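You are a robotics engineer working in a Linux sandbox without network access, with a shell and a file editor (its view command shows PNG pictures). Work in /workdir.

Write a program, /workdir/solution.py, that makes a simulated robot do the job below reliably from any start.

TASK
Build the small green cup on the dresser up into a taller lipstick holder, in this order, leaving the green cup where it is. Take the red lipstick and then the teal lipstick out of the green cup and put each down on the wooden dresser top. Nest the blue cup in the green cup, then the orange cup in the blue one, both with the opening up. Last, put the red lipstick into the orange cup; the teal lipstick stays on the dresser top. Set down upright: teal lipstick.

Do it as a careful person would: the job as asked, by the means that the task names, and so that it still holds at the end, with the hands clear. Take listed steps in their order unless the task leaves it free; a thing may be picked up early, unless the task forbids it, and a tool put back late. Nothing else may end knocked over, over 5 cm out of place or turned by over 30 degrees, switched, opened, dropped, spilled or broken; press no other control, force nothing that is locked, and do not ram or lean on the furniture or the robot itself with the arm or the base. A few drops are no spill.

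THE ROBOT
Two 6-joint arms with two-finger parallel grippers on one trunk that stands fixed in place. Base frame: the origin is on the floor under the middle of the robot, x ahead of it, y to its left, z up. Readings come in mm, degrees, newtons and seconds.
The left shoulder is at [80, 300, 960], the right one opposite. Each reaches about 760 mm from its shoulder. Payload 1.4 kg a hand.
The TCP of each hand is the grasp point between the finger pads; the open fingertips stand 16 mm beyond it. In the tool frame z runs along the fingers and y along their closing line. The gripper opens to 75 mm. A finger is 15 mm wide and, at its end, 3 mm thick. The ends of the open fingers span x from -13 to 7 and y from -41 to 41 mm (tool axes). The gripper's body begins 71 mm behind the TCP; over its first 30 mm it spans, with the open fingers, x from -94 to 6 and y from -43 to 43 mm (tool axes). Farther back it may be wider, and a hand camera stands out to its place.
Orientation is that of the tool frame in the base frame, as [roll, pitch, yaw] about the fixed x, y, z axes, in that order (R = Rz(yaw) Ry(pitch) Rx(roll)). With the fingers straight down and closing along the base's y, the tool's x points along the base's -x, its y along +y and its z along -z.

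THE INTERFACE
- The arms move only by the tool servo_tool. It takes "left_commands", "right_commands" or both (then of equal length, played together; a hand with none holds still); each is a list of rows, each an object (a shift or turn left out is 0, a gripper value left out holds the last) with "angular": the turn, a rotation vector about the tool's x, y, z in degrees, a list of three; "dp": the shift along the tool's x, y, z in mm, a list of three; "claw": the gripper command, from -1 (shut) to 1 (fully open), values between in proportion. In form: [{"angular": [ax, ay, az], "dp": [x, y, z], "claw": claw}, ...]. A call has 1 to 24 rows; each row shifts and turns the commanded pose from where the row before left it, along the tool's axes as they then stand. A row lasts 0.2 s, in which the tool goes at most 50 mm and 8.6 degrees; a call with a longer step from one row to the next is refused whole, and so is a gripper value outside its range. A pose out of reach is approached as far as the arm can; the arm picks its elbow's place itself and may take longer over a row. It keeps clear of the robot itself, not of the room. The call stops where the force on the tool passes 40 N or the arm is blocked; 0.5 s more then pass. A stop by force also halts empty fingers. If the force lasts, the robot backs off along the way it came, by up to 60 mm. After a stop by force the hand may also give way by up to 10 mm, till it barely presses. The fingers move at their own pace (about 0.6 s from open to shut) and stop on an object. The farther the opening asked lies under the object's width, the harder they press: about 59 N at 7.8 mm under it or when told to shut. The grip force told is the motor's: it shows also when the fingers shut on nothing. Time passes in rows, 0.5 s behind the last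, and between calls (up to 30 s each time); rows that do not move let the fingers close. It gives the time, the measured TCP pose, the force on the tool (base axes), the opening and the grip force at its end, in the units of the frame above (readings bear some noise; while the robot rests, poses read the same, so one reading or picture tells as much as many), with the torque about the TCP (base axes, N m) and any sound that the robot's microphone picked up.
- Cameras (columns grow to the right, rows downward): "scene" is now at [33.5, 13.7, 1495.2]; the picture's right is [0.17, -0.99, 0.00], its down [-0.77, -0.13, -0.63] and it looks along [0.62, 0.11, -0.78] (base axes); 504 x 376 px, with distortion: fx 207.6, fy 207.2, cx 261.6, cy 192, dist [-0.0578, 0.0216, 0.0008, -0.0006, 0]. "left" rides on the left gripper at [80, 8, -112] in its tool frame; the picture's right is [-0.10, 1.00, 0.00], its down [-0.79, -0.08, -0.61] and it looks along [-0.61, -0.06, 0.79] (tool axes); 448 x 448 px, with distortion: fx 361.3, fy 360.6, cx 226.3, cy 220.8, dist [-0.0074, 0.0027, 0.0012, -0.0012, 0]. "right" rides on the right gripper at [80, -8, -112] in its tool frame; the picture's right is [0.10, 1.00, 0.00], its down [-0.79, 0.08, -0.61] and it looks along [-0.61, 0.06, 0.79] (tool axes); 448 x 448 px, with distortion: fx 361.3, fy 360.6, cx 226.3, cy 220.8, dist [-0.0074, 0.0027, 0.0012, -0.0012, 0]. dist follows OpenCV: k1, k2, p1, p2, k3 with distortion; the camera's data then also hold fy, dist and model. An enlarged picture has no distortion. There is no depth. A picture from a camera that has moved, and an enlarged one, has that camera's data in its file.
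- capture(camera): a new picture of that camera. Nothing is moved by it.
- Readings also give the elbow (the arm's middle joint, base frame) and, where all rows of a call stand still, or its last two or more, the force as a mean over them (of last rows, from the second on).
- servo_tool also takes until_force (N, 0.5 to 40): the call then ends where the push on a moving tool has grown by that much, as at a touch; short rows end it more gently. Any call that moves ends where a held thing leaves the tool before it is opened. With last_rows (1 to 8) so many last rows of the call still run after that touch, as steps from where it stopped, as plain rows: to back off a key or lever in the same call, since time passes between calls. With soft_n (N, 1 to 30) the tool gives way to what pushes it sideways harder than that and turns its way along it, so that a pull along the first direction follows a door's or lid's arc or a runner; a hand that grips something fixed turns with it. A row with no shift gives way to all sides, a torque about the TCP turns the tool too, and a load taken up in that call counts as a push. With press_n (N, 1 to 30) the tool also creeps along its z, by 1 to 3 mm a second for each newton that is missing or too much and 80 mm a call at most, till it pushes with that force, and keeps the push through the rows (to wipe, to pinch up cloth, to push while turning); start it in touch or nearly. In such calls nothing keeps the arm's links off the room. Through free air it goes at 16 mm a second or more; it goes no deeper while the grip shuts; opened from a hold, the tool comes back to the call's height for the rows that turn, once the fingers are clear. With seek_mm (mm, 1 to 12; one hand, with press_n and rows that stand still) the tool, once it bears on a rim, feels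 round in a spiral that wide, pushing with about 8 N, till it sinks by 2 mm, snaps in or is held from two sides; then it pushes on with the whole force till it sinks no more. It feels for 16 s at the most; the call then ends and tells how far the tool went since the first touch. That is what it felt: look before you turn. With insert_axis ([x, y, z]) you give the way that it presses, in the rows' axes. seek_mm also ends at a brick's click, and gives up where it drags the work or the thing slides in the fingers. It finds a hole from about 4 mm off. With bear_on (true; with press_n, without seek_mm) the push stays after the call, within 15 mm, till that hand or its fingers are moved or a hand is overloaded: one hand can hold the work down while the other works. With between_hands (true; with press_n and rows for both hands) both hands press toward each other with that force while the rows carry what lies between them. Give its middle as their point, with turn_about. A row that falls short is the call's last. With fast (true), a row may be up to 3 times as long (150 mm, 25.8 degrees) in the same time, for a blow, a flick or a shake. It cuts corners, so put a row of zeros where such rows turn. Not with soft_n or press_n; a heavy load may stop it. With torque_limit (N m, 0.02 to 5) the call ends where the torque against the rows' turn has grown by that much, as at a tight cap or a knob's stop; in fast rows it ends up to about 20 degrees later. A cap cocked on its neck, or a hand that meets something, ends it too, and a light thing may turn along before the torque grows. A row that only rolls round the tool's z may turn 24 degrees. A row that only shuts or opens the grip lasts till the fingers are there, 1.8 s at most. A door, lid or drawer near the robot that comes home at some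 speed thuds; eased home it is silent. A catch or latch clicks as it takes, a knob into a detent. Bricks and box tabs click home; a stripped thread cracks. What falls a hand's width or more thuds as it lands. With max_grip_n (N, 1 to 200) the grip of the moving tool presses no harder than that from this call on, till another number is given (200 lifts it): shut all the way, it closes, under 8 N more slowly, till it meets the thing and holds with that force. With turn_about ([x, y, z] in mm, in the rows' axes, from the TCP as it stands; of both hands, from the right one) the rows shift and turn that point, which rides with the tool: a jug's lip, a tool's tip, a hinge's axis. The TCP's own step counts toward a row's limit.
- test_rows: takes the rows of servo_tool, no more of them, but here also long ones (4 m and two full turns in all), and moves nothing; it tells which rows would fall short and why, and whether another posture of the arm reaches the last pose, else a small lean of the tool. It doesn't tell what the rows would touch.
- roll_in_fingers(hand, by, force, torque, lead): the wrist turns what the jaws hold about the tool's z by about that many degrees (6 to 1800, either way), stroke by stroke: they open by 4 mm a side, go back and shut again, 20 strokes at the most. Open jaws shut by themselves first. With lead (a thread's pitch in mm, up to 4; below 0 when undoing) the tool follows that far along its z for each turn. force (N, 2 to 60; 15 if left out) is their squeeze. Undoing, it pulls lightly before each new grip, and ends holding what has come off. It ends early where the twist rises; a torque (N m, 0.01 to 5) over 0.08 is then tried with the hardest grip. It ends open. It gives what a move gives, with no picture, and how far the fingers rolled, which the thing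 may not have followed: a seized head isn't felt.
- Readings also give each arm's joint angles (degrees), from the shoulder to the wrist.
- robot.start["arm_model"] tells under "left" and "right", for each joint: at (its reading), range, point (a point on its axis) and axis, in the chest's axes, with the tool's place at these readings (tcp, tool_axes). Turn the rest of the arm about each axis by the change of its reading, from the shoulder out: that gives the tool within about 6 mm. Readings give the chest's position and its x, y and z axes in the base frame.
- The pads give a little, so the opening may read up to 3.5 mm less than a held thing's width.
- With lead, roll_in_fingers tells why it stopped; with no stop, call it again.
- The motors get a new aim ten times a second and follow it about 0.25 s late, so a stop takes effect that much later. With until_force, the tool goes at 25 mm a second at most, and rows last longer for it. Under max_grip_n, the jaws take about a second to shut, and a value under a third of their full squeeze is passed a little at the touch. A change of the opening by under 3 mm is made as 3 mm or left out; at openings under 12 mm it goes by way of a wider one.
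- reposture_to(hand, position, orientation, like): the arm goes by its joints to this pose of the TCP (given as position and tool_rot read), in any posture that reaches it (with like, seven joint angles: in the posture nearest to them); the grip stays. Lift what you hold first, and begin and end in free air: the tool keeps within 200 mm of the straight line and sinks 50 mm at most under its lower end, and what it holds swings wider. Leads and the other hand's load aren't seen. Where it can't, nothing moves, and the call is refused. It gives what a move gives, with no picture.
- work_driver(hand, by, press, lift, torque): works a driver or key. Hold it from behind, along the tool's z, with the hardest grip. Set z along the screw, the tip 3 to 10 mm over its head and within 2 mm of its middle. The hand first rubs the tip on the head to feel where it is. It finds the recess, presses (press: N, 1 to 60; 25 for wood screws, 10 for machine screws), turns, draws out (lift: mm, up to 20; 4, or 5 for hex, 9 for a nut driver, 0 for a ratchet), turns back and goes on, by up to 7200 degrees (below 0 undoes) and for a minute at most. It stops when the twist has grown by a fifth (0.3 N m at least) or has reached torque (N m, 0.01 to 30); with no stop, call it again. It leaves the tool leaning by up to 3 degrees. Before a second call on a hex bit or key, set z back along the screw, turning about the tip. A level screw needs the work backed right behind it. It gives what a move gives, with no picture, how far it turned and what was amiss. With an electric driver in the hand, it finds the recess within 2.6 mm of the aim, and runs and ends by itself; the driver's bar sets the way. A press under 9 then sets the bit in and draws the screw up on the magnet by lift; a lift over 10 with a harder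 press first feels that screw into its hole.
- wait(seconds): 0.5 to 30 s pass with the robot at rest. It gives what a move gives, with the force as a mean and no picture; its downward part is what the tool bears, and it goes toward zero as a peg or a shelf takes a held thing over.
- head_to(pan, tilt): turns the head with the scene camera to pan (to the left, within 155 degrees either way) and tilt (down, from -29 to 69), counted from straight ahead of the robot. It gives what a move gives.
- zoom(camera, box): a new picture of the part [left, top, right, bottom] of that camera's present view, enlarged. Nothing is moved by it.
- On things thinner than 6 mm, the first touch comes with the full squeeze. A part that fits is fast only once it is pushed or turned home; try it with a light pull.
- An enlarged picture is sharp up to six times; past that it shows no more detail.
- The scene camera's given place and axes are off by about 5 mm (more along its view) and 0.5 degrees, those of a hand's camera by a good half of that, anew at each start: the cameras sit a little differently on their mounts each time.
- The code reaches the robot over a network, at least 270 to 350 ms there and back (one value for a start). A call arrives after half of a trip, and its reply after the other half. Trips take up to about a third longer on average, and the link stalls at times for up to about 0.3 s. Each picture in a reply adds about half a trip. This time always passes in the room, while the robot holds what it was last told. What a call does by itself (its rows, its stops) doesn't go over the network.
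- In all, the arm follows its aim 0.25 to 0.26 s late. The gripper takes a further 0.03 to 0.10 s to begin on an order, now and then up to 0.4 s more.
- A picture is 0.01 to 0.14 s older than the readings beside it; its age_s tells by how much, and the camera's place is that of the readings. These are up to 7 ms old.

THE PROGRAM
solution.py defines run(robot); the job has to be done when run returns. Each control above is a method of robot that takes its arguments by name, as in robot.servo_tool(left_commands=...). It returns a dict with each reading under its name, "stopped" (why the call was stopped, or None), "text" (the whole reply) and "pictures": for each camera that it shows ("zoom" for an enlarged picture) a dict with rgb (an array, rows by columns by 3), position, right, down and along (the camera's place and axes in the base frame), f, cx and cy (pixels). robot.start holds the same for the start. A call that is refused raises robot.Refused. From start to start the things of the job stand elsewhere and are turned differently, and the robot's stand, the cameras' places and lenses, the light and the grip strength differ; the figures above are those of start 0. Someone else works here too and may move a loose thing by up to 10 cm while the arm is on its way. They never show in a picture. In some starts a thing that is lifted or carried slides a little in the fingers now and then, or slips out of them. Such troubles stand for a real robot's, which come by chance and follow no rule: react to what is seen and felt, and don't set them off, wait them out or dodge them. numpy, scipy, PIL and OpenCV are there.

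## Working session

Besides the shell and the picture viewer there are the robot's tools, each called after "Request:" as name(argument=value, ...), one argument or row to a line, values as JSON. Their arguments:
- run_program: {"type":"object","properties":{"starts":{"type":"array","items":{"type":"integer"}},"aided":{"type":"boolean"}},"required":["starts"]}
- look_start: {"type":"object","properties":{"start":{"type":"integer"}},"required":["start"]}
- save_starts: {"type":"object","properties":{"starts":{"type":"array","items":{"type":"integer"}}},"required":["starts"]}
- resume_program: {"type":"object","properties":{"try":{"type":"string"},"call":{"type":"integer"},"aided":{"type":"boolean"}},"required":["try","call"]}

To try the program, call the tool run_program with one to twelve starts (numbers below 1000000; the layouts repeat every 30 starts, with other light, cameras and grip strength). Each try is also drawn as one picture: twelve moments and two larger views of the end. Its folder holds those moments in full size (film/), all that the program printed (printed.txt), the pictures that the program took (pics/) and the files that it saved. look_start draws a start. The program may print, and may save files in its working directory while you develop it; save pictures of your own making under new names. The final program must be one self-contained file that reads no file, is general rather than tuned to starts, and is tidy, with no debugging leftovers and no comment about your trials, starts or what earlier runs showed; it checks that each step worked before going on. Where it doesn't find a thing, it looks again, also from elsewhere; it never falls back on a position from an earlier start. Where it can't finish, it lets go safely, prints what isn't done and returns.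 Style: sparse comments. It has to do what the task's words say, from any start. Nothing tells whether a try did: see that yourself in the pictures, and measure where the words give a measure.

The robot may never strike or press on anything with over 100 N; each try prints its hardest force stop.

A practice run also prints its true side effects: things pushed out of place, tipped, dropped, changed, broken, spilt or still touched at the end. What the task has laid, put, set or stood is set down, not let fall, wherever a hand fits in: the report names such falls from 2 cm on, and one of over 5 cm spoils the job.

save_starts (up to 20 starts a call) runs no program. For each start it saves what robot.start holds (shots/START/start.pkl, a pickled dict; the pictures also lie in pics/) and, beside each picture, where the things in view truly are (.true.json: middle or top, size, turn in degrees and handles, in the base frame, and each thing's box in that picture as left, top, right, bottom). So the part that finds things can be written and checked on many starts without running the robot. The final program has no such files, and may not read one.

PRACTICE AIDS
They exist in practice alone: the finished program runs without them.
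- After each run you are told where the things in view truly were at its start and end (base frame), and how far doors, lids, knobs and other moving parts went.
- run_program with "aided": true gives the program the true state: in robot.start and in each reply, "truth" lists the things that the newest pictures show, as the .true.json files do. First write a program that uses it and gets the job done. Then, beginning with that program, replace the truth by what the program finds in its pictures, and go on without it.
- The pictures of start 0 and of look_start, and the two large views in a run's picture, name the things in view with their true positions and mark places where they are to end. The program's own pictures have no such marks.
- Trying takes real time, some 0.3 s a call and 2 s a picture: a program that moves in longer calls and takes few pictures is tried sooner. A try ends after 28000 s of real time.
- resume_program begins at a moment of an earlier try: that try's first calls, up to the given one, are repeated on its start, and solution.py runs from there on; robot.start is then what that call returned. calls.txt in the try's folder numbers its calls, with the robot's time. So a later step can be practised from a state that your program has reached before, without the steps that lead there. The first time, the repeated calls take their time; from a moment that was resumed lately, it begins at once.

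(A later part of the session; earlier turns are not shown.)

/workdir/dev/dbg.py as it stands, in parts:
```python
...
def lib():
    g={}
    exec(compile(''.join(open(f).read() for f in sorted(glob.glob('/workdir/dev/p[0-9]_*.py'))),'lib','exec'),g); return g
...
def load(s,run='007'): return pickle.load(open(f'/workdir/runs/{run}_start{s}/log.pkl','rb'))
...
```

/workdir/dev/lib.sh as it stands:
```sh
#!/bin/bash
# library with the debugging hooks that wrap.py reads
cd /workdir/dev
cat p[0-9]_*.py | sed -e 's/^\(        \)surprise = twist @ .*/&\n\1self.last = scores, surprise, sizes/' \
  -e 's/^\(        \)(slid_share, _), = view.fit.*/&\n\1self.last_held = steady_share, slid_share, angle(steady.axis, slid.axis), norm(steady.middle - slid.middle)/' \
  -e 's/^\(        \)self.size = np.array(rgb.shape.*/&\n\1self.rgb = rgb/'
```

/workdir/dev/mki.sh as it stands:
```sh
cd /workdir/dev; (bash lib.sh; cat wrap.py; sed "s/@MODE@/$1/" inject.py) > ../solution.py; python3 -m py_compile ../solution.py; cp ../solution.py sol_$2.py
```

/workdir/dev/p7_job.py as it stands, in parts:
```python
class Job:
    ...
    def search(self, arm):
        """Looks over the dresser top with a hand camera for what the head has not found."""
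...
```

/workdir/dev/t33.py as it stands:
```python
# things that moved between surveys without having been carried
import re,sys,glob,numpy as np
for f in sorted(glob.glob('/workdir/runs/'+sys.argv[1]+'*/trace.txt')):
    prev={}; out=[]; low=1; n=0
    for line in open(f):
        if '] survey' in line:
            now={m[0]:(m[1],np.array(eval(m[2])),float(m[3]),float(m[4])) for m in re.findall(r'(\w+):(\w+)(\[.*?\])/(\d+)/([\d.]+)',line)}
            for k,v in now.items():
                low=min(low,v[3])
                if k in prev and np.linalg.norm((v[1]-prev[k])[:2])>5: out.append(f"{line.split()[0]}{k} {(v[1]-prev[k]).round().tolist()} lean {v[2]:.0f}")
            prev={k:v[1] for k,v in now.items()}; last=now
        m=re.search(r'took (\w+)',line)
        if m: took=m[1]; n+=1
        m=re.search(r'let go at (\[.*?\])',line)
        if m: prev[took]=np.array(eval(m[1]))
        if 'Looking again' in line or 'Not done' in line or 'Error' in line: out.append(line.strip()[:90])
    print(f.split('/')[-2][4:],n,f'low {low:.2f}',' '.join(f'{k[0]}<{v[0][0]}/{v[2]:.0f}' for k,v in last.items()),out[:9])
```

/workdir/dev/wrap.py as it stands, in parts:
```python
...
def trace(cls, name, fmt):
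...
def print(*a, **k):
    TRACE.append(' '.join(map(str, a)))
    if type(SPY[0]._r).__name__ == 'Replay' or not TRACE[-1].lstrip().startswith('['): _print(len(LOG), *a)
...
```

```bash
cd /workdir; python3 dev/t33.py 021 | cut -c1-120; python3 dev/t33.py 019 | cut -c1-120; python3 dev/t33.py 018 | cut -c1-120; grep -n "" runs/021_start16/trace.txt | sed -n '/took orange/,$p' | cut -c1-250 | head -24; ls runs/021_start16/film
```

```text
start10 5 low 0.80 g<N/0 b<g/1 o<b/1 t<N/0 r<o/0 ['Looking again: something may have been moved.', 'Looking again: somet
start13 5 low 0.79 g<N/0 b<g/1 o<b/3 t<N/0 r<o/0 ['Looking again: something may have been moved.', 'Looking again: somet
start16 5 low 0.79 g<N/0 b<g/3 o<b/2 t<N/0 r<o/0 ['Looking again: something may have been moved.', 'Looking again: somet
start3 5 low 0.84 g<N/0 b<g/1 o<b/1 t<N/0 r<o/0 ['Looking again: something may have been moved.', 'Looking again: someth
start4 5 low 0.82 g<N/0 b<g/0 o<b/0 t<N/0 r<o/0 ['Looking again: something may have been moved.', 'Looking again: someth
start5 5 low 0.81 g<N/0 b<g/2 o<b/2 t<N/0 r<o/0 ['Looking again: something may have been moved.', 'Looking again: someth
start103 5 low 0.86 g<N/0 b<g/0 o<b/1 t<N/0 r<o/0 []
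start153 5 low 0.81 g<N/0 b<g/2 o<b/3 t<N/0 r<o/0 ['[71]teal [5.0, -2.0, -0.0] lean 0']
start9000 5 low 0.80 g<N/0 b<g/1 o<b/0 t<N/0 r<o/0 ['[36]red [5.0, -4.0, 0.0] lean 0']
start9002 5 low 0.81 g<N/0 b<g/1 o<b/2 t<N/0 r<o/0 ['[36]teal [-5.0, -5.0, -0.0] lean 0']
start9008 5 low 0.81 g<N/0 b<g/1 o<b/1 t<N/0 r<o/0 []
start9011 5 low 0.87 g<N/0 b<g/1 o<b/1 t<N/0 r<o/0 ['[71]teal [5.0, 4.0, 0.0] lean 0']
start9012 5 low 0.82 g<N/0 b<g/0 o<b/1 t<N/0 r<o/0 []
start9014 5 low 0.84 g<N/0 b<g/3 o<b/1 t<N/0 r<o/0 ['[34]red [6.0, -5.0, -0.0] lean 0']
start9021 5 low 0.81 g<N/0 b<g/2 o<b/2 t<N/0 r<o/0 []
start9023 5 low 0.86 g<N/0 b<g/2 o<b/1 t<N/0 r<o/0 ['[149]red [-4.0, 4.0, 0.0] lean 0']
start9024 5 low 0.87 g<N/0 b<g/0 o<b/1 t<N/0 r<o/0 []
start9029 5 low 0.83 g<N/0 b<g/1 o<b/0 t<N/0 r<o/0 []
start3009 5 low 0.81 g<N/0 b<g/3 o<b/2 t<N/0 r<o/0 ['[67]teal [6.0, -2.0, 0.0] lean 0']
start3013 5 low 0.86 g<N/0 b<g/2 o<b/3 t<N/0 r<o/0 ['[36]red [6.0, 1.0, -0.0] lean 0', '[64]teal [3.0, 6.0, 0.0] lean 0'
start6006 5 low 0.83 g<N/1 b<g/2 o<b/2 t<N/0 r<o/0 ['[38]red [5.0, -3.0, -0.0] lean 0', '[75]teal [7.0, -0.0, 0.0] lean 
start6018 5 low 0.78 g<N/0 b<g/1 o<b/1 t<N/0 r<o/0 ['[67]teal [8.0, -3.0, -0.0] lean 0']
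start6022 5 low 0.80 g<N/0 b<g/2 o<b/2 t<N/0 r<o/0 ['[39]red [8.0, -4.0, -0.0] lean 0', '[70]teal [10.0, 4.0, -0.0] lean
start6025 4 low 0.80 g<N/0 b<g/2 o<b/2 t<N/0 r<o/0 ['Looking again: something does not stand where it did.', '[140]orang
start6027 5 low 0.78 g<N/0 b<g/1 o<b/1 t<N/0 r<o/0 ['[39]red [6.0, -1.0, -0.0] lean 0', 'Looking again: something does n
start6028 5 low 0.84 g<N/0 b<g/2 o<b/2 t<N/0 r<o/0 ['[66]teal [5.0, 2.0, 0.0] lean 0']
99:[130] took orange left [625.7, -76.3, 883.6] az -15 tilt 65 opening 57.0
100:[132]     move 3 miss [0.3, -0.1, 0.9] 0.2
101:[133]   look True [599.7, 147.0, 990.1] az -23 tilt 66 err [-10.4, -8.3, 9.0] sc [0.86] chi 0 n [128.0] held [13.3, -0.3, 16.3] lean 0.7 [0.92, 0.93, 0.57, 0.29]
102:[134]     move 2 miss [1.2, 0.0, 0.2] 0.2
103:[135]     move 1 miss [-0.6, 0.5, -1.4] 0.2
104:[136]   look True [644.9, 62.3, 975.4] az -22 tilt 65 err [-11.0, -8.3, 9.3] sc [0.93] chi 1 n [92.0] held [13.1, -0.3, 16.5] lean 0.4 [0.92, 0.92, 0.32, 0.2]
105:[137]     move 1 miss [1.5, 1.3, -1.4] 0.1
106:[138]     move 1 miss [-0.2, 0.5, -2.0] 0.4
107:[139]   look True [642.9, 60.4, 974.0] az -22 tilt 65 err [-11.1, -8.1, 8.8] sc [0.94] chi 0 n [88.0] held [13.0, -0.3, 16.7] lean 0.5 [0.94, 0.95, 0.0, 0.04]
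108:[140]     move 1 miss [0.5, -0.1, -0.9] 0.2
109:[141]   look True [643.3, 59.8, 975.9] az -22 tilt 65 err [-11.1, -7.9, 8.6] sc [0.92] chi 0 n [92.0] held [13.1, -0.3, 16.6] lean 0.3 [0.9, 0.9, 0.1, 0.05]
110:[142]     move 1 miss [-0.6, -1.3, 0.5] 0.0
111:[143]   look True [642.9, 59.3, 958.3] az -23 tilt 66 err [-10.9, -7.5, 9.5] sc [0.89] chi 1 n [95.0] held [12.9, -0.3, 16.8] lean 0.2 [0.98, 1.0, 0.76, 0.29]
112:[149]     lower of 10.3: [-2.6, -7.2, -8.7, -9.4, -9.6, -9.5] middle [653.1, 55.2, 930.2] side [1.1, 0.1] lean 0.3 Fz [2.1, 1.9, 1.9, 1.8, 2.2, 0.6]
113:[151]     move 1 miss [0.6, -1.1, 1.7] 0.5
114:[152]     move 1 miss [1.3, 1.6, 2.6] 1.0
115:[152] let go at [652.9, 54.8, 929.2] in blue
116:[155] survey green:None[654.8, 55.6, 865.3]/0/0.93 blue:green[652.6, 55.4, 893.9]/3/0.91 orange:blue[651.1, 55.3, 929.9]/2/0.95 teal:None[710.0, -116.9, 877.4]/0/0.83 red:None[739.6, 152.7, 876.6]/0/0.82
117:INJECT belief of ['red'] off by [-39.9, -15.4, 0.0] in step red orange
118:[156]     move 1 miss [-2.5, -0.9, -1.0] 0.3
119:[157]   look False [626.5, 155.0, 934.1] az -15 tilt 65 err [-8.7, -6.4, 9.3] sc [0.0] chi 0 n [107.0] PUZZLED
120:  [157] take setback: the red one is not where it was 
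121:Looking again: the red one is not where it was.
122:[160]     move 1 miss [0.5, -0.0, -0.5] 0.2
00_0s.png
01_22s.png
02_44s.png
03_70s.png
04_86s.png
05_111s.png
06_133s.png
07_161s.png
08_199s.png
09_258s.png
10_311s.png
11_361s.png
```

```bash
cd /workdir; ls runs/021_start16; cat > dev/t44.py <<'EOF'
import re,sys,glob,numpy as np
for run in sys.argv[1:]:
  for f in sorted(glob.glob(f'/workdir/runs/{run}*/trace.txt')):
    L=open(f).read().splitlines(); zs=[]; low={}
    for i,line in enumerate(L):
        if '] survey' in line:
            now={m[0]:(m[1],np.array(eval(m[2])),float(m[3])) for m in re.findall(r'(\w+):(\w+)(\[.*?\])/(\d+)/([\d.]+)',line)}
            if 'orange' in now and now['orange'][0]=='blue': zs.append((now['blue'][1][2], now['orange'][1][2], now['orange'][2]))
        m=re.search(r'took (\w+) (\w+) .* tilt (\d+) opening ([\d.]+)',line)
        if m: took=m[1]; info=m.groups()[1:]
        m=re.search(r'lower of ([\d.-]+): (\[.*?\]) middle (\[.*?\])',line)
        if m and took=='orange': low=(m[1],m[2],eval(m[3])[2],info)
    print(f.split('/')[-2],[tuple(map(float,z)) for z in zs[:1]+zs[-1:]],*low)
EOF
python3 dev/t44.py 018 019 020 021
```

```text
calls.txt
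film
film.png
log.pkl
pics
printed.txt
solution.py
trace.txt
018_start3009 [(894.2, 931.1, 1.0), (894.9, 931.1, 2.0)] 7.1 [-2.6, -6.8] 931.9 ('right', '65', '56.7')
018_start3013 [(891.9, 924.2, 4.0), (891.8, 923.1, 3.0)] 7.0 [-3.0, -6.5] 931.2 ('right', '70', '54.7')
018_start6006 [(895.9, 926.8, 2.0), (896.0, 926.4, 2.0)] 7.1 [-3.1, -6.4] 931.6 ('right', '50', '56.5')
018_start6018 [(896.3, 931.1, 1.0), (895.9, 931.2, 1.0)] 7.4 [-2.3, -6.0, -8.0] 930.4 ('right', '55', '57.0')
018_start6022 [(895.6, 926.0, 2.0), (896.3, 926.0, 2.0)] 7.7 [-0.7, -3.7, -6.9] 931.7 ('right', '45', '54.4')
018_start6025 [(895.5, 932.3, 1.0), (896.3, 932.3, 2.0)]
018_start6027 [(895.3, 926.3, 1.0), (895.2, 925.9, 1.0)] 7.1 [-2.8, -5.6, -9.2] 929.0 ('left', '55', '57.0')
018_start6028 [(895.3, 926.1, 2.0), (895.5, 926.5, 2.0)] 9.0 [-3.1, -7.2, -7.9, -10.7] 929.1 ('right', '65', '54.5')
019_start103 [(894.5, 925.3, 0.0), (893.1, 923.1, 1.0)] 9.6 [-1.5, -6.5, -8.8] 929.9 ('right', '70', '54.7')
019_start153 [(895.9, 932.2, 3.0), (895.4, 931.8, 3.0)] 6.7 [-1.1, -3.4, -3.4, -3.9, -4.2, -4.5, -4.3] 932.4 ('left', '55', '54.8')
019_start9000 [(894.0, 924.9, 1.0), (894.9, 926.3, 0.0)] 7.6 [-2.0, -4.9, -8.2] 928.9 ('left', '55', '54.7')
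019_start9002 [(894.8, 928.3, 1.0), (895.6, 925.3, 2.0)] 9.4 [-1.9, -5.4, -8.0, -9.8] 929.6 ('left', '70', '54.0')
019_start9008 [(894.1, 924.5, 2.0), (893.7, 923.9, 1.0)] 10.6 [-2.2, -7.1, -8.3, -10.6] 930.1 ('right', '70', '57.0')
019_start9011 [(893.2, 925.0, 1.0), (894.0, 924.6, 1.0)] 5.5 [-3.9, -7.6] 928.2 ('right', '55', '54.7')
019_start9012 [(895.4, 926.8, 0.0), (895.9, 926.3, 1.0)] 9.7 [-1.8, -4.7, -8.0, -10.2] 928.6 ('right', '50', '57.1')
019_start9014 [(893.5, 930.8, 1.0), (894.6, 930.8, 1.0)] 10.3 [-2.4, -7.6, -8.1, -8.2, -8.4, -8.7, -8.3] 931.5 ('left', '70', '56.8')
019_start9021 [(894.2, 925.8, 2.0), (894.3, 925.7, 2.0)] 8.6 [-3.9, -6.4, -8.8] 929.3 ('left', '55', '56.6')
019_start9023 [(895.8, 930.9, 1.0), (894.9, 930.5, 1.0)] 8.9 [-3.9, -6.2, -8.9] 931.0 ('left', '65', '54.4')
019_start9024 [(895.7, 927.2, 1.0), (895.7, 926.7, 1.0)] 8.3 [-3.2, -6.8, -9.7] 928.7 ('right', '60', '56.9')
019_start9029 [(894.8, 930.6, 0.0), (895.4, 930.6, 0.0)] 6.3 [-2.4, -4.8, -4.9, -4.8, -4.6] 932.0 ('right', '55', '56.9')
020_start1 [(895.4, 925.2, 2.0), (894.0, 924.3, 2.0)] 7.2 [-2.7, -5.3, -7.9] 929.7 ('left', '55', '56.3')
020_start18 [(896.0, 927.7, 1.0), (896.3, 927.2, 1.0)] 5.9 [-4.5, -4.3, -5.0, -4.1] 932.0 ('right', '55', '57.1')
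020_start21 [(895.0, 930.3, 1.0), (895.2, 929.9, 1.0)] 6.5 [-3.2, -4.6, -4.5, -4.6, -4.8, -4.7] 931.0 ('left', '55', '56.4')
020_start3 [(894.2, 925.7, 2.0), (893.9, 924.7, 2.0)] 7.8 [-3.2, -6.5, -8.5] 928.8 ('right', '60', '56.0')
020_start6 [(895.5, 930.8, 0.0), (895.4, 931.1, 1.0)] 8.1 [-1.5, -6.5, -7.0, -7.5, -7.4] 930.6 ('right', '55', '54.5')
020_start7 [(894.8, 930.4, 1.0), (894.5, 929.7, 2.0)]
021_start10 [(895.6, 925.5, 1.0), (895.1, 925.1, 1.0)] 6.7 [-2.3, -4.5, -8.0] 928.1 ('left', '50', '56.8')
021_start13 [(894.1, 924.2, 3.0), (892.2, 923.6, 3.0)] 8.9 [-2.6, -6.5, -9.4] 928.6 ('right', '70', '54.7')
021_start16 [(893.9, 929.9, 2.0), (895.0, 930.1, 2.0)] 10.3 [-2.6, -7.2, -8.7, -9.4, -9.6, -9.5] 930.2 ('left', '65', '57.0')
021_start3 [(895.3, 926.0, 1.0), (894.8, 925.5, 1.0)] 7.7 [-1.3, -6.6, -7.9] 929.5 ('right', '60', '55.7')
021_start4 [(894.9, 924.9, 0.0), (894.9, 925.1, 0.0)] 12.1 [-3.1, -9.6, -11.3] 930.4 ('right', '65', '54.3')
021_start5 [(895.3, 926.5, 2.0), (895.5, 926.1, 2.0)] 10.0 [-3.4, -5.6, -9.2] 930.6 ('right', '30', '57.1')
```

```bash
cd /workdir; cat > dev/t45.py <<'EOF'
# contact sheet of the last zoom pictures of each try of a run
import sys, glob, os
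from PIL import Image, ImageDraw
run = sys.argv[1]; k = int(sys.argv[2]) if len(sys.argv) > 2 else 1
tiles = []
for d in sorted(glob.glob(f'/workdir/runs/{run}*')):
    pics = sorted(p for p in glob.glob(d + '/pics/*.png'))
    zooms = [p for p in pics if 'zoom' in p]
    tail = []
    for p in reversed(pics):
        if 'zoom' not in p: break
        tail.insert(0, p)
    for p in tail[:k] if k > 0 else tail[1:2]:
        im = Image.open(p).convert('RGB')
        if k == 1: w, h = im.size; im = im.crop((w * 0.15, h * 0.15, w * 0.85, h * 0.85))
        im = im.resize((400, 298)); ImageDraw.Draw(im).text((4, 4), os.path.basename(d), fill='white'); tiles.append(im)
cols = 4 if len(tiles) > 6 else 3
S = Image.new('RGB', (400 * cols, 298 * ((len(tiles) + cols - 1) // cols)))
for i, t in enumerate(tiles): S.paste(t, (400 * (i % cols), 298 * (i // cols)))
S.save('/workdir/pics/z.png')
EOF
python3 dev/t45.py 021 0; ls runs/021_start16/pics | tail -8
```

```text
214_left.json
214_left.png
221_zoom.json
221_zoom.png
222_zoom.json
222_zoom.png
223_zoom.json
223_zoom.png
```

View /workdir/pics/z.png

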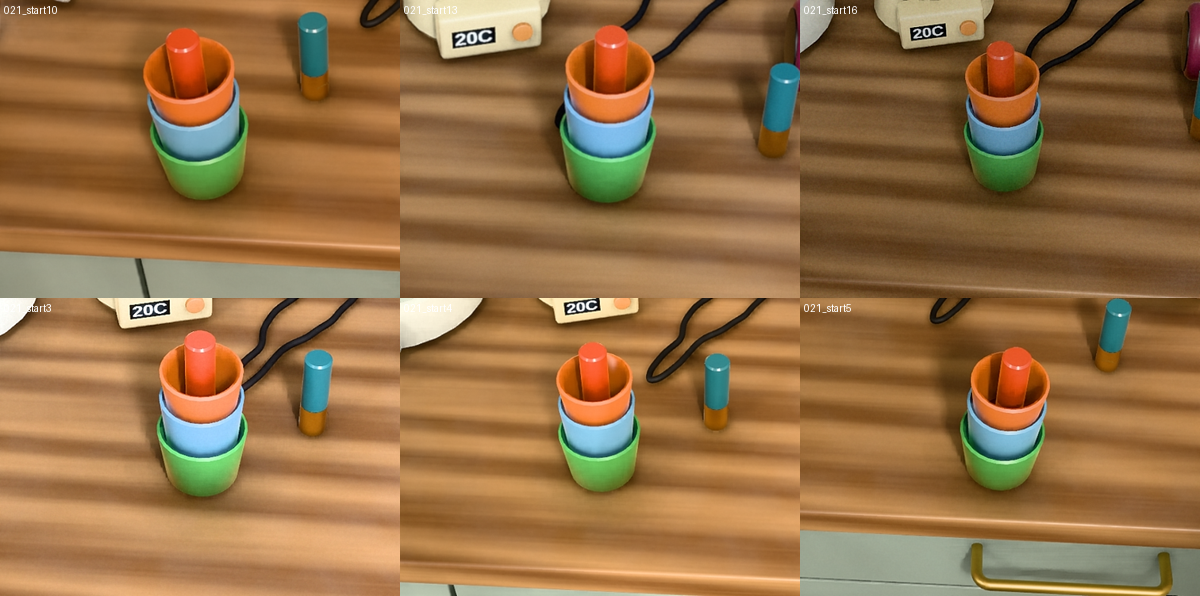

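```bash
cd /workdir; bash dev/mki.sh blind 022
```

```text
(no output)
```

Request:
run_program(
  starts=[2,5,8,14,20],
)

```text
start 2: the program ran to its end; ended at 160 s after 93 calls; force stops 0; side effects: lipstick tipped; toy cup tipped; toy cup was pushed out of place; picture: runs/022_start2/film.png
truly, at the start (base frame, mm): dressing counter top [630.0, -50.0, 840.0], turned -90.0 degrees; dosing cup middle [574.0, 247.0, 870.0], turned -172.0 degrees; stacking cup middle [664.0, 136.0, 865.0], turned -169.0 degrees; stacking cup middle [630.0, -126.0, 865.0], turned -50.0 degrees; hairbrush middle [610.0, -298.0, 854.0], turned -10.0 degrees; face cloth middle [630.0, 421.0, 846.0], its own corners [[546.0, 477.0, 843.0], [546.0, 473.0, 849.0], [723.0, 449.0, 849.0], [723.0, 453.0, 843.0]], 53% lying open; lid middle [662.0, 147.0, 897.0], turned -169.0 degrees; lid middle [666.0, 125.0, 897.0], turned -169.0 degrees; clip-in hair piece middle [622.0, -653.0, 841.0], its own corners [[587.0, -540.0, 841.0], [580.0, -761.0, 841.0], [650.0, -766.0, 842.0], [657.0, -545.0, 841.0]], 100% lying open; dresser left top drawer middle [724.0, 517.0, 723.0], slid to 0.0 (shut 0.0, open 335.0); hair dryer middle [857.0, -188.0, 876.0], turned -90.0 degrees; dresser middle top drawer middle [724.0, -50.0, 723.0], slid to 0.0 (shut 0.0, open 335.0)
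truly, at the end (base frame, mm): lipstick middle [665.0, 244.0, 874.0], turned -140.0 degrees; dressing counter top [630.0, -50.0, 840.0], turned -90.0 degrees; lipstick middle [591.0, 173.0, 854.0], turned -130.0 degrees; dosing cup middle [574.0, 247.0, 870.0], turned -172.0 degrees; stacking cup middle [617.0, 154.0, 869.0], turned -131.0 degrees; stacking cup middle [630.0, -126.0, 865.0], turned -50.0 degrees; lid middle [579.0, 184.0, 852.0], turned -130.0 degrees; hairbrush middle [610.0, -298.0, 854.0], turned -10.0 degrees; face cloth middle [630.0, 421.0, 846.0], its own corners [[546.0, 477.0, 843.0], [546.0, 473.0, 849.0], [723.0, 449.0, 849.0], [723.0, 453.0, 843.0]], 53% lying open; lid middle [665.0, 244.0, 891.0], turned -140.0 degrees; steriliser button middle [745.0, 334.0, 866.0], slid to -0.0 (shut 0.0, open 3.0); face cloth middle [630.0, 631.0, 846.0], its own corners [[534.0, 663.0, 843.0], [535.0, 660.0, 849.0], [712.0, 683.0, 849.0], [711.0, 686.0, 843.0]], 53% lying open
truly, parts that move: dresser left top drawer slides from 0 (shut) to 335 (open) mm: 0 at the start, 0 to 0 on the way, 0 at the end; dresser middle top drawer slides from 0 (shut) to 335 (open) mm: 0 at the start, 0 to 0 on the way, 0 at the end; bottle steriliser lid turns from 0 (shut) to 100 (open) degrees: -0 at the start, -0 to -0 on the way, -0 at the end; hot towel cabinet door turns from 0 (shut) to 110 (open) degrees: 0 at the start, 0 to 0 on the way, 0 at the end; steriliser button slides from 0 (shut) to 3 (open) mm: -0 at the start, -0 to -0 on the way, -0 at the end; hot towel cabinet switch turns from 0 (shut) to 18 (open) degrees: -0 at the start, -0 to -0 on the way, -0 at the end; bottle warmer button slides from 0 (shut) to 3 (open) mm: -0 at the start,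 -0 to -0 on the way, -0 at the end; hair dryer switch turns from 0 (shut) to 18 (open) degrees: -0 at the start, -0 to -0 on the way, -0 at the end
9 INJECT head blind to blue [560.9, 260.2, 870.4]
15 Looking again: something may have been moved.
55 Looking again: no hand can take the teal one.
62 Looking again: no hand can take the teal one.
72 Looking again: no hand can take the teal one.
79 Looking again: no hand can take the teal one.
83 Looking again: no hand can take the teal one.
87 Looking again: no hand can take the teal one.
93 Not done: putting the teal one upright on the dresser top.
93 Not done: putting the blue one into the green cup.
93 Not done: putting the orange one into the blue cup.
93 Not done: putting the red one into the orange cup.

start 5: the program ran to its end; ended at 273 s after 150 calls; force stops 0; side effects: none; picture: runs/022_start5/film.png
truly, at the start (base frame, mm): dressing counter top [530.0, -100.0, 840.0], turned -90.0 degrees; dosing cup middle [483.0, 94.0, 870.0], turned -18.0 degrees; stacking cup middle [483.0, -34.0, 865.0], turned -85.0 degrees; stacking cup middle [512.0, -129.0, 865.0], turned -69.0 degrees; hairbrush middle [510.0, -348.0, 854.0], turned -10.0 degrees; face cloth middle [530.0, 371.0, 846.0], its own corners [[446.0, 427.0, 843.0], [446.0, 423.0, 849.0], [623.0, 399.0, 849.0], [623.0, 403.0, 843.0]], 53% lying open; lid middle [472.0, -35.0, 897.0], turned -85.0 degrees; lid middle [494.0, -33.0, 897.0], turned -85.0 degrees; face cloth middle [530.0, 581.0, 846.0], its own corners [[434.0, 613.0, 843.0], [435.0, 610.0, 849.0], [612.0, 633.0, 849.0], [611.0, 636.0, 843.0]], 53% lying open; dresser left top drawer middle [624.0, 467.0, 723.0], slid to 0.0 (shut 0.0, open 335.0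); hair dryer middle [757.0, -238.0, 876.0], turned -90.0 degrees; dresser middle top drawer middle [624.0, -100.0, 723.0], slid to 0.0 (shut 0.0, open 335.0); bottle steriliser middle [747.0, 291.0, 945.0], turned -102.0 degrees; hot towel cabinet door middle [639.0, 578.0, 981.0], turned to 0.0 degrees (shut 0.0, open 110.0); bottle steriliser lid middle [748.0, 290.0, 1058.0], turned to -0.0 degrees (shut 0.0, open 100.0); dresser left second drawer middle [622.0, 467.0, 577.0], slid to 0.0 (shut 0.0, open 335.0)
truly, at the end (base frame, mm): lipstick middle [475.0, -35.0, 939.0], turned -107.0 degrees; dressing counter top [530.0, -100.0, 840.0], turned -90.0 degrees; lipstick middle [599.0, -131.0, 874.0], turned -100.0 degrees; dosing cup middle [479.0, -34.0, 894.0], turned -25.0 degrees; stacking cup middle [479.0, -34.0, 865.0], turned -88.0 degrees; stacking cup middle [478.0, -34.0, 924.0], turned -61.0 degrees; hairbrush middle [510.0, -348.0, 854.0], turned -10.0 degrees; face cloth middle [530.0, 371.0, 846.0], its own corners [[446.0, 427.0, 843.0], [446.0, 423.0, 849.0], [623.0, 399.0, 849.0], [623.0, 403.0, 843.0]], 53% lying open; face cloth middle [530.0, 581.0, 846.0], its own corners [[434.0, 613.0, 843.0], [435.0, 610.0, 849.0], [612.0, 633.0, 849.0], [611.0, 636.0, 843.0]], 53% lying open; lid middle [475.0, -35.0, 956.0], turned -107.0 degrees; lid middle [599.0, -131.0, 891.0], turned -100.0 degrees; hot towel cabinet door middle [639.0, 578.0, 981.0], turned to 0.0 degrees (shut 0.0, open 110.0); dresser left top drawer middle [624.0, 467.0, 723.0], slid to 0.0 (shut 0.0, open 335.0); clip-in hair piece middle [522.0, -703.0, 841.0], its own corners [[487.0, -590.0, 841.0], [480.0, -811.0, 841.0], [550.0, -816.0, 842.0], [557.0, -595.0, 841.0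]], 100% lying open; hair dryer middle [757.0, -238.0, 876.0], turned -90.0 degrees
truly, parts that move: dresser left top drawer slides from 0 (shut) to 335 (open) mm: 0 at the start, 0 to 0 on the way, 0 at the end; dresser middle top drawer slides from 0 (shut) to 335 (open) mm: 0 at the start, 0 to 0 on the way, 0 at the end; hot towel cabinet door turns from 0 (shut) to 110 (open) degrees: 0 at the start, 0 to 0 on the way, 0 at the end; bottle steriliser lid turns from 0 (shut) to 100 (open) degrees: -0 at the start, -0 to -0 on the way, -0 at the end; dresser left second drawer slides from 0 (shut) to 335 (open) mm: 0 at the start, 0 to 0 on the way, 0 at the end; straightener arm turns from 0 (shut) to 8 (open) degrees: -0 at the start, -0 to -0 on the way, -0 at the end; dresser middle second drawer slides from 0 (shut) to 335 (open) mm: 0 at the start, 0 to 0 on the way, 0 at the end; steriliser button slides from 0 (shut) to 3 (open) mm: -0 at the start, -0 to -0 on the way, -0 at the end
8 INJECT head blind to blue [487.7, 95.9, 870.5]

start 8: the program ran to its end; ended at 328 s after 180 calls; force stops 0; side effects: none; picture: runs/022_start8/film.png
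truly, at the start (base frame, mm): dressing counter top [580.0, -100.0, 840.0], turned -90.0 degrees; dosing cup middle [526.0, 115.0, 870.0], turned -152.0 degrees; stacking cup middle [638.0, 72.0, 865.0], turned 156.0 degrees; stacking cup middle [562.0, -171.0, 865.0], turned 101.0 degrees; hairbrush middle [560.0, -348.0, 854.0], turned -10.0 degrees; face cloth middle [580.0, 371.0, 846.0], its own corners [[496.0, 427.0, 843.0], [496.0, 423.0, 849.0], [673.0, 399.0, 849.0], [673.0, 403.0, 843.0]], 53% lying open; lid middle [643.0, 83.0, 897.0], turned 156.0 degrees; lid middle [633.0, 61.0, 897.0], turned 156.0 degrees; face cloth middle [580.0, 581.0, 846.0], its own corners [[484.0, 613.0, 843.0], [485.0, 610.0, 849.0], [662.0, 633.0, 849.0], [661.0, 636.0, 843.0]], 53% lying open; dresser left top drawer middle [674.0, 467.0, 723.0], slid to 0.0 (shut 0.0, open 335.0); hair dryer middle [807.0, -238.0, 876.0], turned -90.0 degrees; dresser middle top drawer middle [674.0, -100.0, 723.0], slid to 0.0 (shut 0.0, open 335.0); bottle steriliser middle [797.0, 291.0, 945.0], turned -102.0 degrees; hot towel cabinet door middle [689.0, 578.0, 981.0], turned to 0.0 degrees (shut 0.0, open 110.0); bottle steriliser lid middle [798.0, 290.0, 1058.0], turned to -0.0 degrees (shut 0.0, open 100.0)
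truly, at the end (base frame, mm): lipstick middle [639.0, 70.0, 945.0], turned 133.0 degrees; dressing counter top [580.0, -100.0, 840.0], turned -90.0 degrees; lipstick middle [645.0, 159.0, 874.0], turned -175.0 degrees; dosing cup middle [638.0, 70.0, 894.0], turned -155.0 degrees; stacking cup middle [638.0, 71.0, 865.0], turned 153.0 degrees; stacking cup middle [637.0, 70.0, 929.0], turned 125.0 degrees; hairbrush middle [560.0, -348.0, 854.0], turned -10.0 degrees; face cloth middle [580.0, 371.0, 846.0], its own corners [[496.0, 427.0, 843.0], [496.0, 423.0, 849.0], [673.0, 399.0, 849.0], [673.0, 403.0, 843.0]], 53% lying open; face cloth middle [580.0, 581.0, 846.0], its own corners [[484.0, 613.0, 843.0], [485.0, 610.0, 849.0], [662.0, 633.0, 849.0], [661.0, 636.0, 843.0]], 53% lying open; lid middle [645.0, 159.0, 891.0], turned -175.0 degrees; lid middle [638.0, 70.0, 961.0], turned 133.0 degrees; hot towel cabinet door middle [689.0, 578.0, 981.0], turned to 0.0 degrees (shut 0.0, open 110.0); dresser left top drawer middle [674.0, 467.0, 723.0], slid to 0.0 (shut 0.0, open 335.0)
truly, parts that move: dresser left top drawer slides from 0 (shut) to 335 (open) mm: 0 at the start, 0 to 0 on the way, 0 at the end; dresser middle top drawer slides from 0 (shut) to 335 (open) mm: 0 at the start, 0 to 0 on the way, 0 at the end; hot towel cabinet door turns from 0 (shut) to 110 (open) degrees: 0 at the start, 0 to 0 on the way, 0 at the end; bottle steriliser lid turns from 0 (shut) to 100 (open) degrees: -0 at the start, -0 to -0 on the way, -0 at the end; steriliser button slides from 0 (shut) to 3 (open) mm: -0 at the start, -0 to -0 on the way, -0 at the end; hot towel cabinet switch turns from 0 (shut) to 18 (open) degrees: -0 at the start, -0 to -0 on the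 way, -0 at the end; bottle warmer button slides from 0 (shut) to 3 (open) mm: -0 at the start, -0 to -0 on the way, -0 at the end; hair dryer switch turns from 0 (shut) to 18 (open) degrees: -0 at the start, -0 to -0 on the way, -0 at the end
8 INJECT head blind to orange [550.1, -174.4, 865.4]
17 Looking again: something may have been moved.

start 14: the program ran to its end; ended at 278 s after 154 calls; force stops 0; side effects: none; picture: runs/022_start14/film.png
truly, at the start (base frame, mm): dressing counter top [630.0, -50.0, 840.0], turned -90.0 degrees; dosing cup middle [658.0, 254.0, 870.0], turned -143.0 degrees; stacking cup middle [692.0, 24.0, 865.0], turned 17.0 degrees; stacking cup middle [556.0, -74.0, 865.0], turned 12.0 degrees; hairbrush middle [610.0, -298.0, 854.0], turned -10.0 degrees; face cloth middle [630.0, 421.0, 846.0], its own corners [[546.0, 477.0, 843.0], [546.0, 473.0, 849.0], [723.0, 449.0, 849.0], [723.0, 453.0, 843.0]], 53% lying open; lid middle [689.0, 35.0, 897.0], turned 17.0 degrees; lid middle [695.0, 13.0, 897.0], turned 17.0 degrees; clip-in hair piece middle [622.0, -653.0, 841.0], its own corners [[587.0, -540.0, 841.0], [580.0, -761.0, 841.0], [650.0, -766.0, 842.0], [657.0, -545.0, 841.0]], 100% lying open; dresser left top drawer middle [724.0, 517.0, 723.0], slid to 0.0 (shut 0.0, open 335.0); hair dryer middle [857.0, -188.0, 876.0], turned -90.0 degrees; dresser middle top drawer middle [724.0, -50.0, 723.0], slid to 0.0 (shut 0.0, open 335.0); bottle steriliser middle [847.0, 341.0, 945.0], turned -102.0 degrees
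truly, at the end (base frame, mm): dressing counter top [630.0, -50.0, 840.0], turned -90.0 degrees; lipstick middle [633.0, -96.0, 874.0], turned 1.0 degrees; dosing cup middle [692.0, 25.0, 894.0], turned -166.0 degrees; stacking cup middle [692.0, 25.0, 865.0], turned 18.0 degrees; stacking cup middle [690.0, 25.0, 931.0], turned 27.0 degrees; hairbrush middle [610.0, -298.0, 854.0], turned -10.0 degrees; face cloth middle [630.0, 421.0, 846.0], its own corners [[546.0, 477.0, 843.0], [546.0, 473.0, 849.0], [723.0, 449.0, 849.0], [723.0, 453.0, 843.0]], 53% lying open; lid middle [633.0, -96.0, 891.0], turned 1.0 degrees
truly, parts that move: dresser left top drawer slides from 0 (shut) to 335 (open) mm: 0 at the start, 0 to 0 on the way, 0 at the end; dresser middle top drawer slides from 0 (shut) to 335 (open) mm: 0 at the start, 0 to 0 on the way, 0 at the end; steriliser button slides from 0 (shut) to 3 (open) mm: -0 at the start, -0 to -0 on the way, -0 at the end; bottle steriliser lid turns from 0 (shut) to 100 (open) degrees: -0 at the start, -0 to -0 on the way, -0 at the end; bottle warmer button slides from 0 (shut) to 3 (open) mm: -0 at the start, -0 to -0 on the way, -0 at the end; dresser middle second drawer slides from 0 (shut) to 335 (open) mm: 0 at the start, 0 to 0 on the way, 0 at the end; hot towel cabinet switch turns from 0 (shut) to 18 (open) degrees: -0 at the start, -0 to -0 on the way, -0 at the end; hot towel cabinet door turns from 0 (shut) to 110 (open) degrees: 0 at the start, 0 to 0 on the way, 0 at the end
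35 INJECT head blind to blue [658.8, 266.1, 870.4]

start 20: the program ran to its end; ended at 305 s after 175 calls; force stops 0; side effects: none; picture: runs/022_start20/film.png
truly, at the start (base frame, mm): dressing counter top [580.0, -100.0, 840.0], turned -90.0 degrees; dosing cup middle [523.0, 240.0, 870.0], turned -127.0 degrees; stacking cup middle [573.0, 47.0, 865.0], turned 112.0 degrees; stacking cup middle [649.0, -84.0, 865.0], turned 3.0 degrees; hairbrush middle [560.0, -348.0, 854.0], turned -10.0 degrees; face cloth middle [580.0, 371.0, 846.0], its own corners [[496.0, 427.0, 843.0], [496.0, 423.0, 849.0], [673.0, 399.0, 849.0], [673.0, 403.0, 843.0]], 53% lying open; lid middle [562.0, 43.0, 897.0], turned 112.0 degrees; lid middle [584.0, 51.0, 897.0], turned 112.0 degrees; face cloth middle [580.0, 581.0, 846.0], its own corners [[484.0, 613.0, 843.0], [485.0, 610.0, 849.0], [662.0, 633.0, 849.0], [661.0, 636.0, 843.0]], 53% lying open; dresser left top drawer middle [674.0, 467.0, 723.0], slid to 0.0 (shut 0.0, open 335.0); hair dryer middle [807.0, -238.0, 876.0], turned -90.0 degrees; dresser middle top drawer middle [674.0, -100.0, 723.0], slid to 0.0 (shut 0.0, open 335.0); bottle steriliser middle [797.0, 291.0, 945.0], turned -102.0 degrees; hot towel cabinet door middle [689.0, 578.0, 981.0], turned to 0.0 degrees (shut 0.0, open 110.0); bottle steriliser lid middle [798.0, 290.0, 1058.0], turned to -0.0 degrees (shut 0.0, open 100.0); clip-in hair piece middle [572.0, -703.0, 841.0], its own corners [[537.0, -590.0, 841.0], [530.0, -811.0, 841.0], [600.0, -816.0, 842.0], [607.0, -595.0, 841.0]], 100% lying open
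truly, at the end (base frame, mm): lipstick middle [571.0, 43.0, 947.0], turned 75.0 degrees; dressing counter top [580.0, -100.0, 840.0], turned -90.0 degrees; lipstick middle [695.0, 142.0, 874.0], turned 128.0 degrees; dosing cup middle [574.0, 45.0, 894.0], turned -143.0 degrees; stacking cup middle [574.0, 46.0, 865.0], turned 113.0 degrees; stacking cup middle [573.0, 44.0, 931.0], turned 19.0 degrees; hairbrush middle [560.0, -348.0, 854.0], turned -10.0 degrees; face cloth middle [580.0, 371.0, 846.0], its own corners [[496.0, 427.0, 843.0], [496.0, 423.0, 849.0], [673.0, 399.0, 849.0], [673.0, 403.0, 843.0]], 53% lying open; face cloth middle [580.0, 581.0, 846.0], its own corners [[484.0, 613.0, 843.0], [485.0, 610.0, 849.0], [662.0, 633.0, 849.0], [661.0, 636.0, 843.0]], 53% lying open; lid middle [571.0, 43.0, 963.0], turned 75.0 degrees; steriliser button middle [695.0, 284.0, 866.0], slid to -0.0 (shut 0.0, open 3.0); lid middle [695.0, 142.0, 891.0], turned 128.0 degrees
truly, parts that move: dresser left top drawer slides from 0 (shut) to 335 (open) mm: 0 at the start, 0 to 0 on the way, 0 at the end; dresser middle top drawer slides from 0 (shut) to 335 (open) mm: 0 at the start, 0 to 0 on the way, 0 at the end; hot towel cabinet door turns from 0 (shut) to 110 (open) degrees: 0 at the start, 0 to 0 on the way, 0 at the end; bottle steriliser lid turns from 0 (shut) to 100 (open) degrees: -0 at the start, -0 to -0 on the way, -0 at the end; steriliser button slides from 0 (shut) to 3 (open) mm: -0 at the start, -0 to -0 on the way, -0 at the end; hot towel cabinet switch turns from 0 (shut) to 18 (open) degrees: -0 at the start, -0 to -0 on the way, -0 at the end; bottle warmer button slides from 0 (shut) to 3 (open) mm: -0 at the start, -0 to -0 on the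 way, -0 at the end; dresser middle second drawer slides from 0 (shut) to 335 (open) mm: 0 at the start, 0 to 0 on the way, 0 at the end
65 INJECT head blind to teal [694.3, 139.0, 877.3]
105 Looking again: something may have been moved.
```

```bash
cd /workdir; cut -c1-250 runs/022_start2/trace.txt | head -56; cat dev/t17.py
```

```text
[1]     move 1 miss [0.8, 0.6, 1.3] 0.8
[2]     move 1 miss [1.0, 0.6, 1.2] 0.8
INJECT head blind to blue [560.9, 260.2, 870.4]
[10]     move 1 miss [0.1, -0.1, -1.8] 0.3
[11]   look True [449.0, 312.4, 1057.5] az 1 tilt 24 err [-5.6, 12.6, 3.9] sc [0.97] chi 3 n [129.0]
[13]     move 1 miss [-0.3, -0.2, -0.5] 0.2
[13] survey green:None[650.5, 148.3, 865.3]/0/0.96 orange:None[613.2, -113.4, 865.4]/0/0.93 teal:green[648.3, 159.6, 883.5]/0/0.90 red:green[652.2, 136.4, 883.4]/0/0.97 blue:None[563.3, 258.7, 870.3]/0/0.91
[14]     move 1 miss [-0.4, 0.6, -0.0] 0.5
[15]   look True [589.5, 162.9, 974.7] az -30 tilt 45 err [-13.3, 10.1, 2.7] sc [0.96, 0.92, 0.95] chi 4 n [120.0, 57.0, 43.0] PUZZLED
  [15] take setback: something may have been moved 
Looking again: something may have been moved.
[18]     move 1 miss [-0.0, -1.4, -3.5] 0.7
[19]     move 1 miss [0.1, 0.3, 0.4] 0.4
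[23] survey green:None[650.3, 148.3, 865.3]/0/0.96 blue:None[561.1, 260.2, 870.5]/0/0.98 orange:None[613.4, -113.5, 865.4]/0/0.94 teal:green[648.2, 159.5, 883.5]/0/0.93 red:green[652.1, 136.4, 883.4]/0/0.95
[24]     move 1 miss [-0.2, 0.0, 0.5] 0.1
[25]   look True [595.2, 167.9, 970.9] az -31 tilt 51 err [-15.9, 11.3, 2.5] sc [0.97, 0.95, 0.93] chi 1 n [108.0, 55.0, 39.0]
[26]     move 1 miss [0.1, -0.2, 0.0] 0.2
[27]   look True [625.5, 149.8, 943.8] az -30 tilt 50 err [-16.4, 10.0, 2.9] sc [0.98, 0.93, 0.94] chi 0 n [113.0, 55.0, 39.0]
[28]     move 1 miss [0.6, 0.0, 0.9] 0.4
[29]   look True [645.0, 140.4, 926.5] az -30 tilt 50 err [-16.5, 9.4, 2.6] sc [0.95, 0.83, 0.85] chi 0 n [114.0, 54.0, 38.0]
[31]     move 1 miss [-2.6, -0.3, -12.5] 1.6
[32]   look False [635.4, 143.7, 981.1] az -30 tilt 54 err [-16.9, 9.5, 2.6] sc [0.0] chi 0 n [29.0] held [27.0, 0.1, 33.0] lean 4.4 [0.76, 0.7, 0.68, 3.45]
[32] took red left [645.3, 140.3, 925.8] az -30 tilt 50 opening 20.3
[34]     move 3 miss [-0.8, 0.1, 0.5] 0.3
[35]   look False [640.6, 259.8, 949.8] az -0 tilt 50 err [-18.6, 10.4, 3.3] sc [0.01] chi 0 n [54.0] held [26.8, 0.2, 33.2] lean 0.1 [0.66, 0.71, 0.65, 2.07]
[36]     move 1 miss [-0.7, 0.2, -2.5] 0.7
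[37]   look False [640.3, 259.9, 925.8] az 0 tilt 49 err [-18.6, 10.4, 3.3] sc [0.04] chi 0 n [54.0] held [28.0, 0.2, 35.0] lean 2.7 [0.72, 0.92, 2.07, 2.01]
[42]     lower of 4.3: [-3.1, -6.9, -7.1, -7.5, -7.1] middle [651.6, 260.1, 874.8] side [3.0, 0.1] lean 2.2 Fz [1.5, 1.6, 2.0, 3.3, -0.9]
[44]     move 1 miss [-0.2, 0.8, -0.8] 0.1
[45]     move 1 miss [-0.4, -0.2, 2.2] 0.2
[45] let go at [650.0, 260.0, 877.5] in None
[55] survey green:None[602.5, 166.5, 870.0]/84/0.98 blue:None[561.3, 260.2, 870.5]/0/0.98 orange:None[613.4, -113.5, 865.3]/0/0.94 red:None[652.8, 257.4, 877.3]/0/0.85 teal:None[546.8, 203.8, 850.4]/90/0.72
Looking again: no hand can take the teal one.
[62] survey green:None[602.5, 166.5, 870.0]/84/0.98 blue:None[561.0, 260.1, 870.6]/0/0.98 orange:None[613.3, -113.4, 865.3]/1/0.93 teal:None[552.9, 210.1, 850.4]/90/0.71 red:None[652.7, 257.4, 877.4]/0/0.85
Looking again: no hand can take the teal one.
[72] survey green:None[602.4, 166.5, 870.0]/84/0.98 blue:None[561.2, 260.1, 870.5]/0/0.98 orange:None[613.6, -113.4, 865.2]/1/0.94 red:None[652.8, 257.5, 877.2]/0/0.85 teal:None[546.8, 203.9, 850.4]/90/0.72
Looking again: no hand can take the teal one.
[79] survey green:None[602.5, 166.5, 870.0]/84/0.98 blue:None[561.1, 260.2, 870.6]/0/0.98 orange:None[613.5, -113.5, 865.0]/1/0.94 teal:None[552.6, 210.4, 850.4]/90/0.70 red:None[652.7, 257.5, 877.4]/0/0.85
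Looking again: no hand can take the teal one.
[83] survey green:None[602.5, 166.5, 870.0]/84/0.98 blue:None[561.3, 260.2, 870.5]/0/0.98 orange:None[613.6, -113.5, 864.9]/1/0.94 teal:None[552.7, 210.3, 850.4]/90/0.70 red:None[652.7, 257.5, 877.4]/0/0.85
Looking again: no hand can take the teal one.
[87] survey green:None[602.7, 166.6, 869.9]/84/0.98 blue:None[561.1, 260.2, 870.6]/0/0.98 orange:None[613.7, -113.5, 864.8]/1/0.94 teal:None[552.6, 210.4, 850.4]/90/0.70 red:None[652.9, 257.5, 877.2]/0/0.85
Looking again: no hand can take the teal one.
[93] survey green:None[602.6, 166.5, 870.0]/84/0.98 blue:None[561.3, 260.2, 870.5]/0/0.98 orange:None[613.8, -113.5, 864.7]/1/0.94 teal:None[552.5, 210.4, 850.5]/91/0.70 red:None[653.0, 257.6, 877.1]/0/0.85
Not done: putting the teal one upright on the dresser top.
Not done: putting the blue one into the green cup.
Not done: putting the orange one into the blue cup.
Not done: putting the red one into the orange cup.
from dbg import *
ims=[]
for a in sys.argv[1:]:
    run,ns=a.split(':'); st,log=load2(run)
    for n in ns.split(','):
        for cam,p in log[int(n)-1][2].get('pictures',{}).items():
            im=np.ascontiguousarray(p['rgb'][::-1,::-1,::-1] if cam in('left','right') else p['rgb'][...,::-1])
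            cv2.putText(im,run[-4:]+':'+n,(3,14),0,0.5,(0,255,255),1); ims.append(im)
sheet(ims,3)
```

```bash
cd /workdir/dev; python3 t17.py 022_start2:25,27,29,32,35,37; sed -n 26,36p ../runs/022_start2/calls.txt | cut -c1-260
```

```text
26 55.0 s servo_tool
27 55.4 s capture
28 58.1 s servo_tool
29 58.5 s capture
30 63.6 s servo_tool
31 66.1 s servo_tool
32 66.4 s capture
33 72.8 s servo_tool
34 77.8 s servo_tool
35 78.2 s capture
36 80.5 s servo_tool
```

View /workdir/pics/z.png

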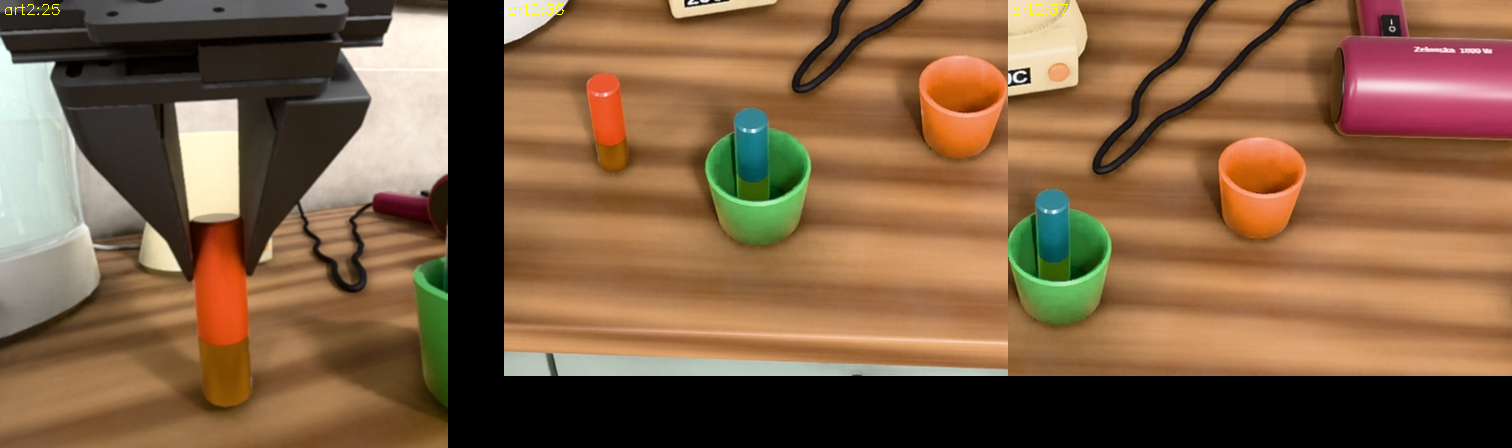

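```bash
cd /workdir/dev; cat dbg.py | head -50
```

```text
import pickle,cv2,numpy as np,sys
import glob
def lib():
    g={}
    exec(compile(''.join(open(f).read() for f in sorted(glob.glob('/workdir/dev/p[0-9]_*.py'))),'lib','exec'),g); return g
globals().update(lib())
def load(s,run='007'): return pickle.load(open(f'/workdir/runs/{run}_start{s}/log.pkl','rb'))
def draw(v,things,scale=1,flip=False,crop=None,text=None):
    im=v.rgb[...,::-1].copy(); im[v.hidden>0]=im[v.hidden>0]//2+40
    im=cv2.resize(im,None,fx=scale,fy=scale,interpolation=cv2.INTER_CUBIC)
    for t in things:
        p,n,f,w=v.edges(t,things,3)
        for u,ff,ww in zip(v.pixels(p),f,w):
            ok=ww>0 and np.linalg.norm(u-ff)<1.5
            q=(u+.5)*scale-.5
            cv2.circle(im,(int(round(q[0])),int(round(q[1]))),1 if scale>1.2 else 0,(255,255,255) if ok else (255,0,255),-1)
    if crop:
        c=v.pixels(np.mean([t.middle for t in things],0))*scale
        im=cv2.getRectSubPix(im,crop,(float(round(c[0])),float(round(c[1]))))
    if flip: im=np.ascontiguousarray(im[::-1,::-1])
    if text: cv2.putText(im,text,(3,14),0,0.45,(0,255,255),1)
    return im
def sheet(ims,n,fn='/workdir/pics/z.png'):
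    h=max(i.shape[0] for i in ims); w=max(i.shape[1] for i in ims)
    ims=[np.pad(i,((0,h-i.shape[0]),(0,w-i.shape[1]),(0,0))) for i in ims]
    ims+= [np.zeros_like(ims[0])]*(-len(ims)%n)
    cv2.imwrite(fn,np.vstack([np.hstack(ims[i:i+n]) for i in range(0,len(ims),n)]))
def truth_things(T,red_first=None):
    out={}
    lids=[]
    for t in T:
        if t['name']=='dosing cup': out['blue']=Thing('blue',t['centre'])
        if t['name']=='stacking cup':
            n='green' if t['size'][0]>62 else 'orange'; out[n]=Thing(n,t['centre'])
            if n=='green': yaw=t['yaw']
    for n in out: out[n].middle[2]=TABLE+out[n].height/2
    g=out['green'].middle
    for n,sg in (('red',1),('teal',-1)):
        out[n]=Thing(n,g+sg*11.4*heading(yaw+90)); out[n].middle[2]=921-out[n].height/2
    return out
def load2(name):
    st,log=pickle.load(open(glob.glob(f'/workdir/runs/{name}*/log.pkl')[0],'rb'))
    files=iter(sorted(glob.glob(glob.glob(f'/workdir/runs/{name}*/pics')[0]+'/*.png'),key=lambda f:int(f.split('/')[-1].split('_')[0]))[3:])
    for _,_,r in log:
        for p in r.get('pictures',{}).values():
            if p['rgb'] is None: p['rgb']=np.ascontiguousarray(cv2.imread(next(files))[...,::-1])
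    return st,log
class Replay:
    replay=True
    class Refused(Exception): pass
```

```bash
cd /workdir/dev; python3 - <<'EOF'
s=open('dbg.py').read()
s=s.replace("""    st,log=pickle.load(open(glob.glob(f'/workdir/runs/{name}*/log.pkl')[0],'rb'))
    files=iter(sorted(glob.glob(glob.glob(f'/workdir/runs/{name}*/pics')[0]+'/*.png')""","""    d=sorted(glob.glob(f'/workdir/runs/{name}*'),key=len)[0]
    st,log=pickle.load(open(d+'/log.pkl','rb'))
    files=iter(sorted(glob.glob(d+'/pics/*.png')""")
s=s.replace("""exec(compile(''.join(open(f).read() for f in sorted(glob.glob('/workdir/dev/p[0-9]_*.py'))),'lib','exec'),g)""","""import subprocess; exec(compile(subprocess.check_output(['bash','/workdir/dev/lib.sh'],text=True),'lib','exec'),g)""")
open('dbg.py','w').write(s)
EOF
python3 t17.py 022_start2:25,27,29,32,35,37
```

```text
(no output)
```

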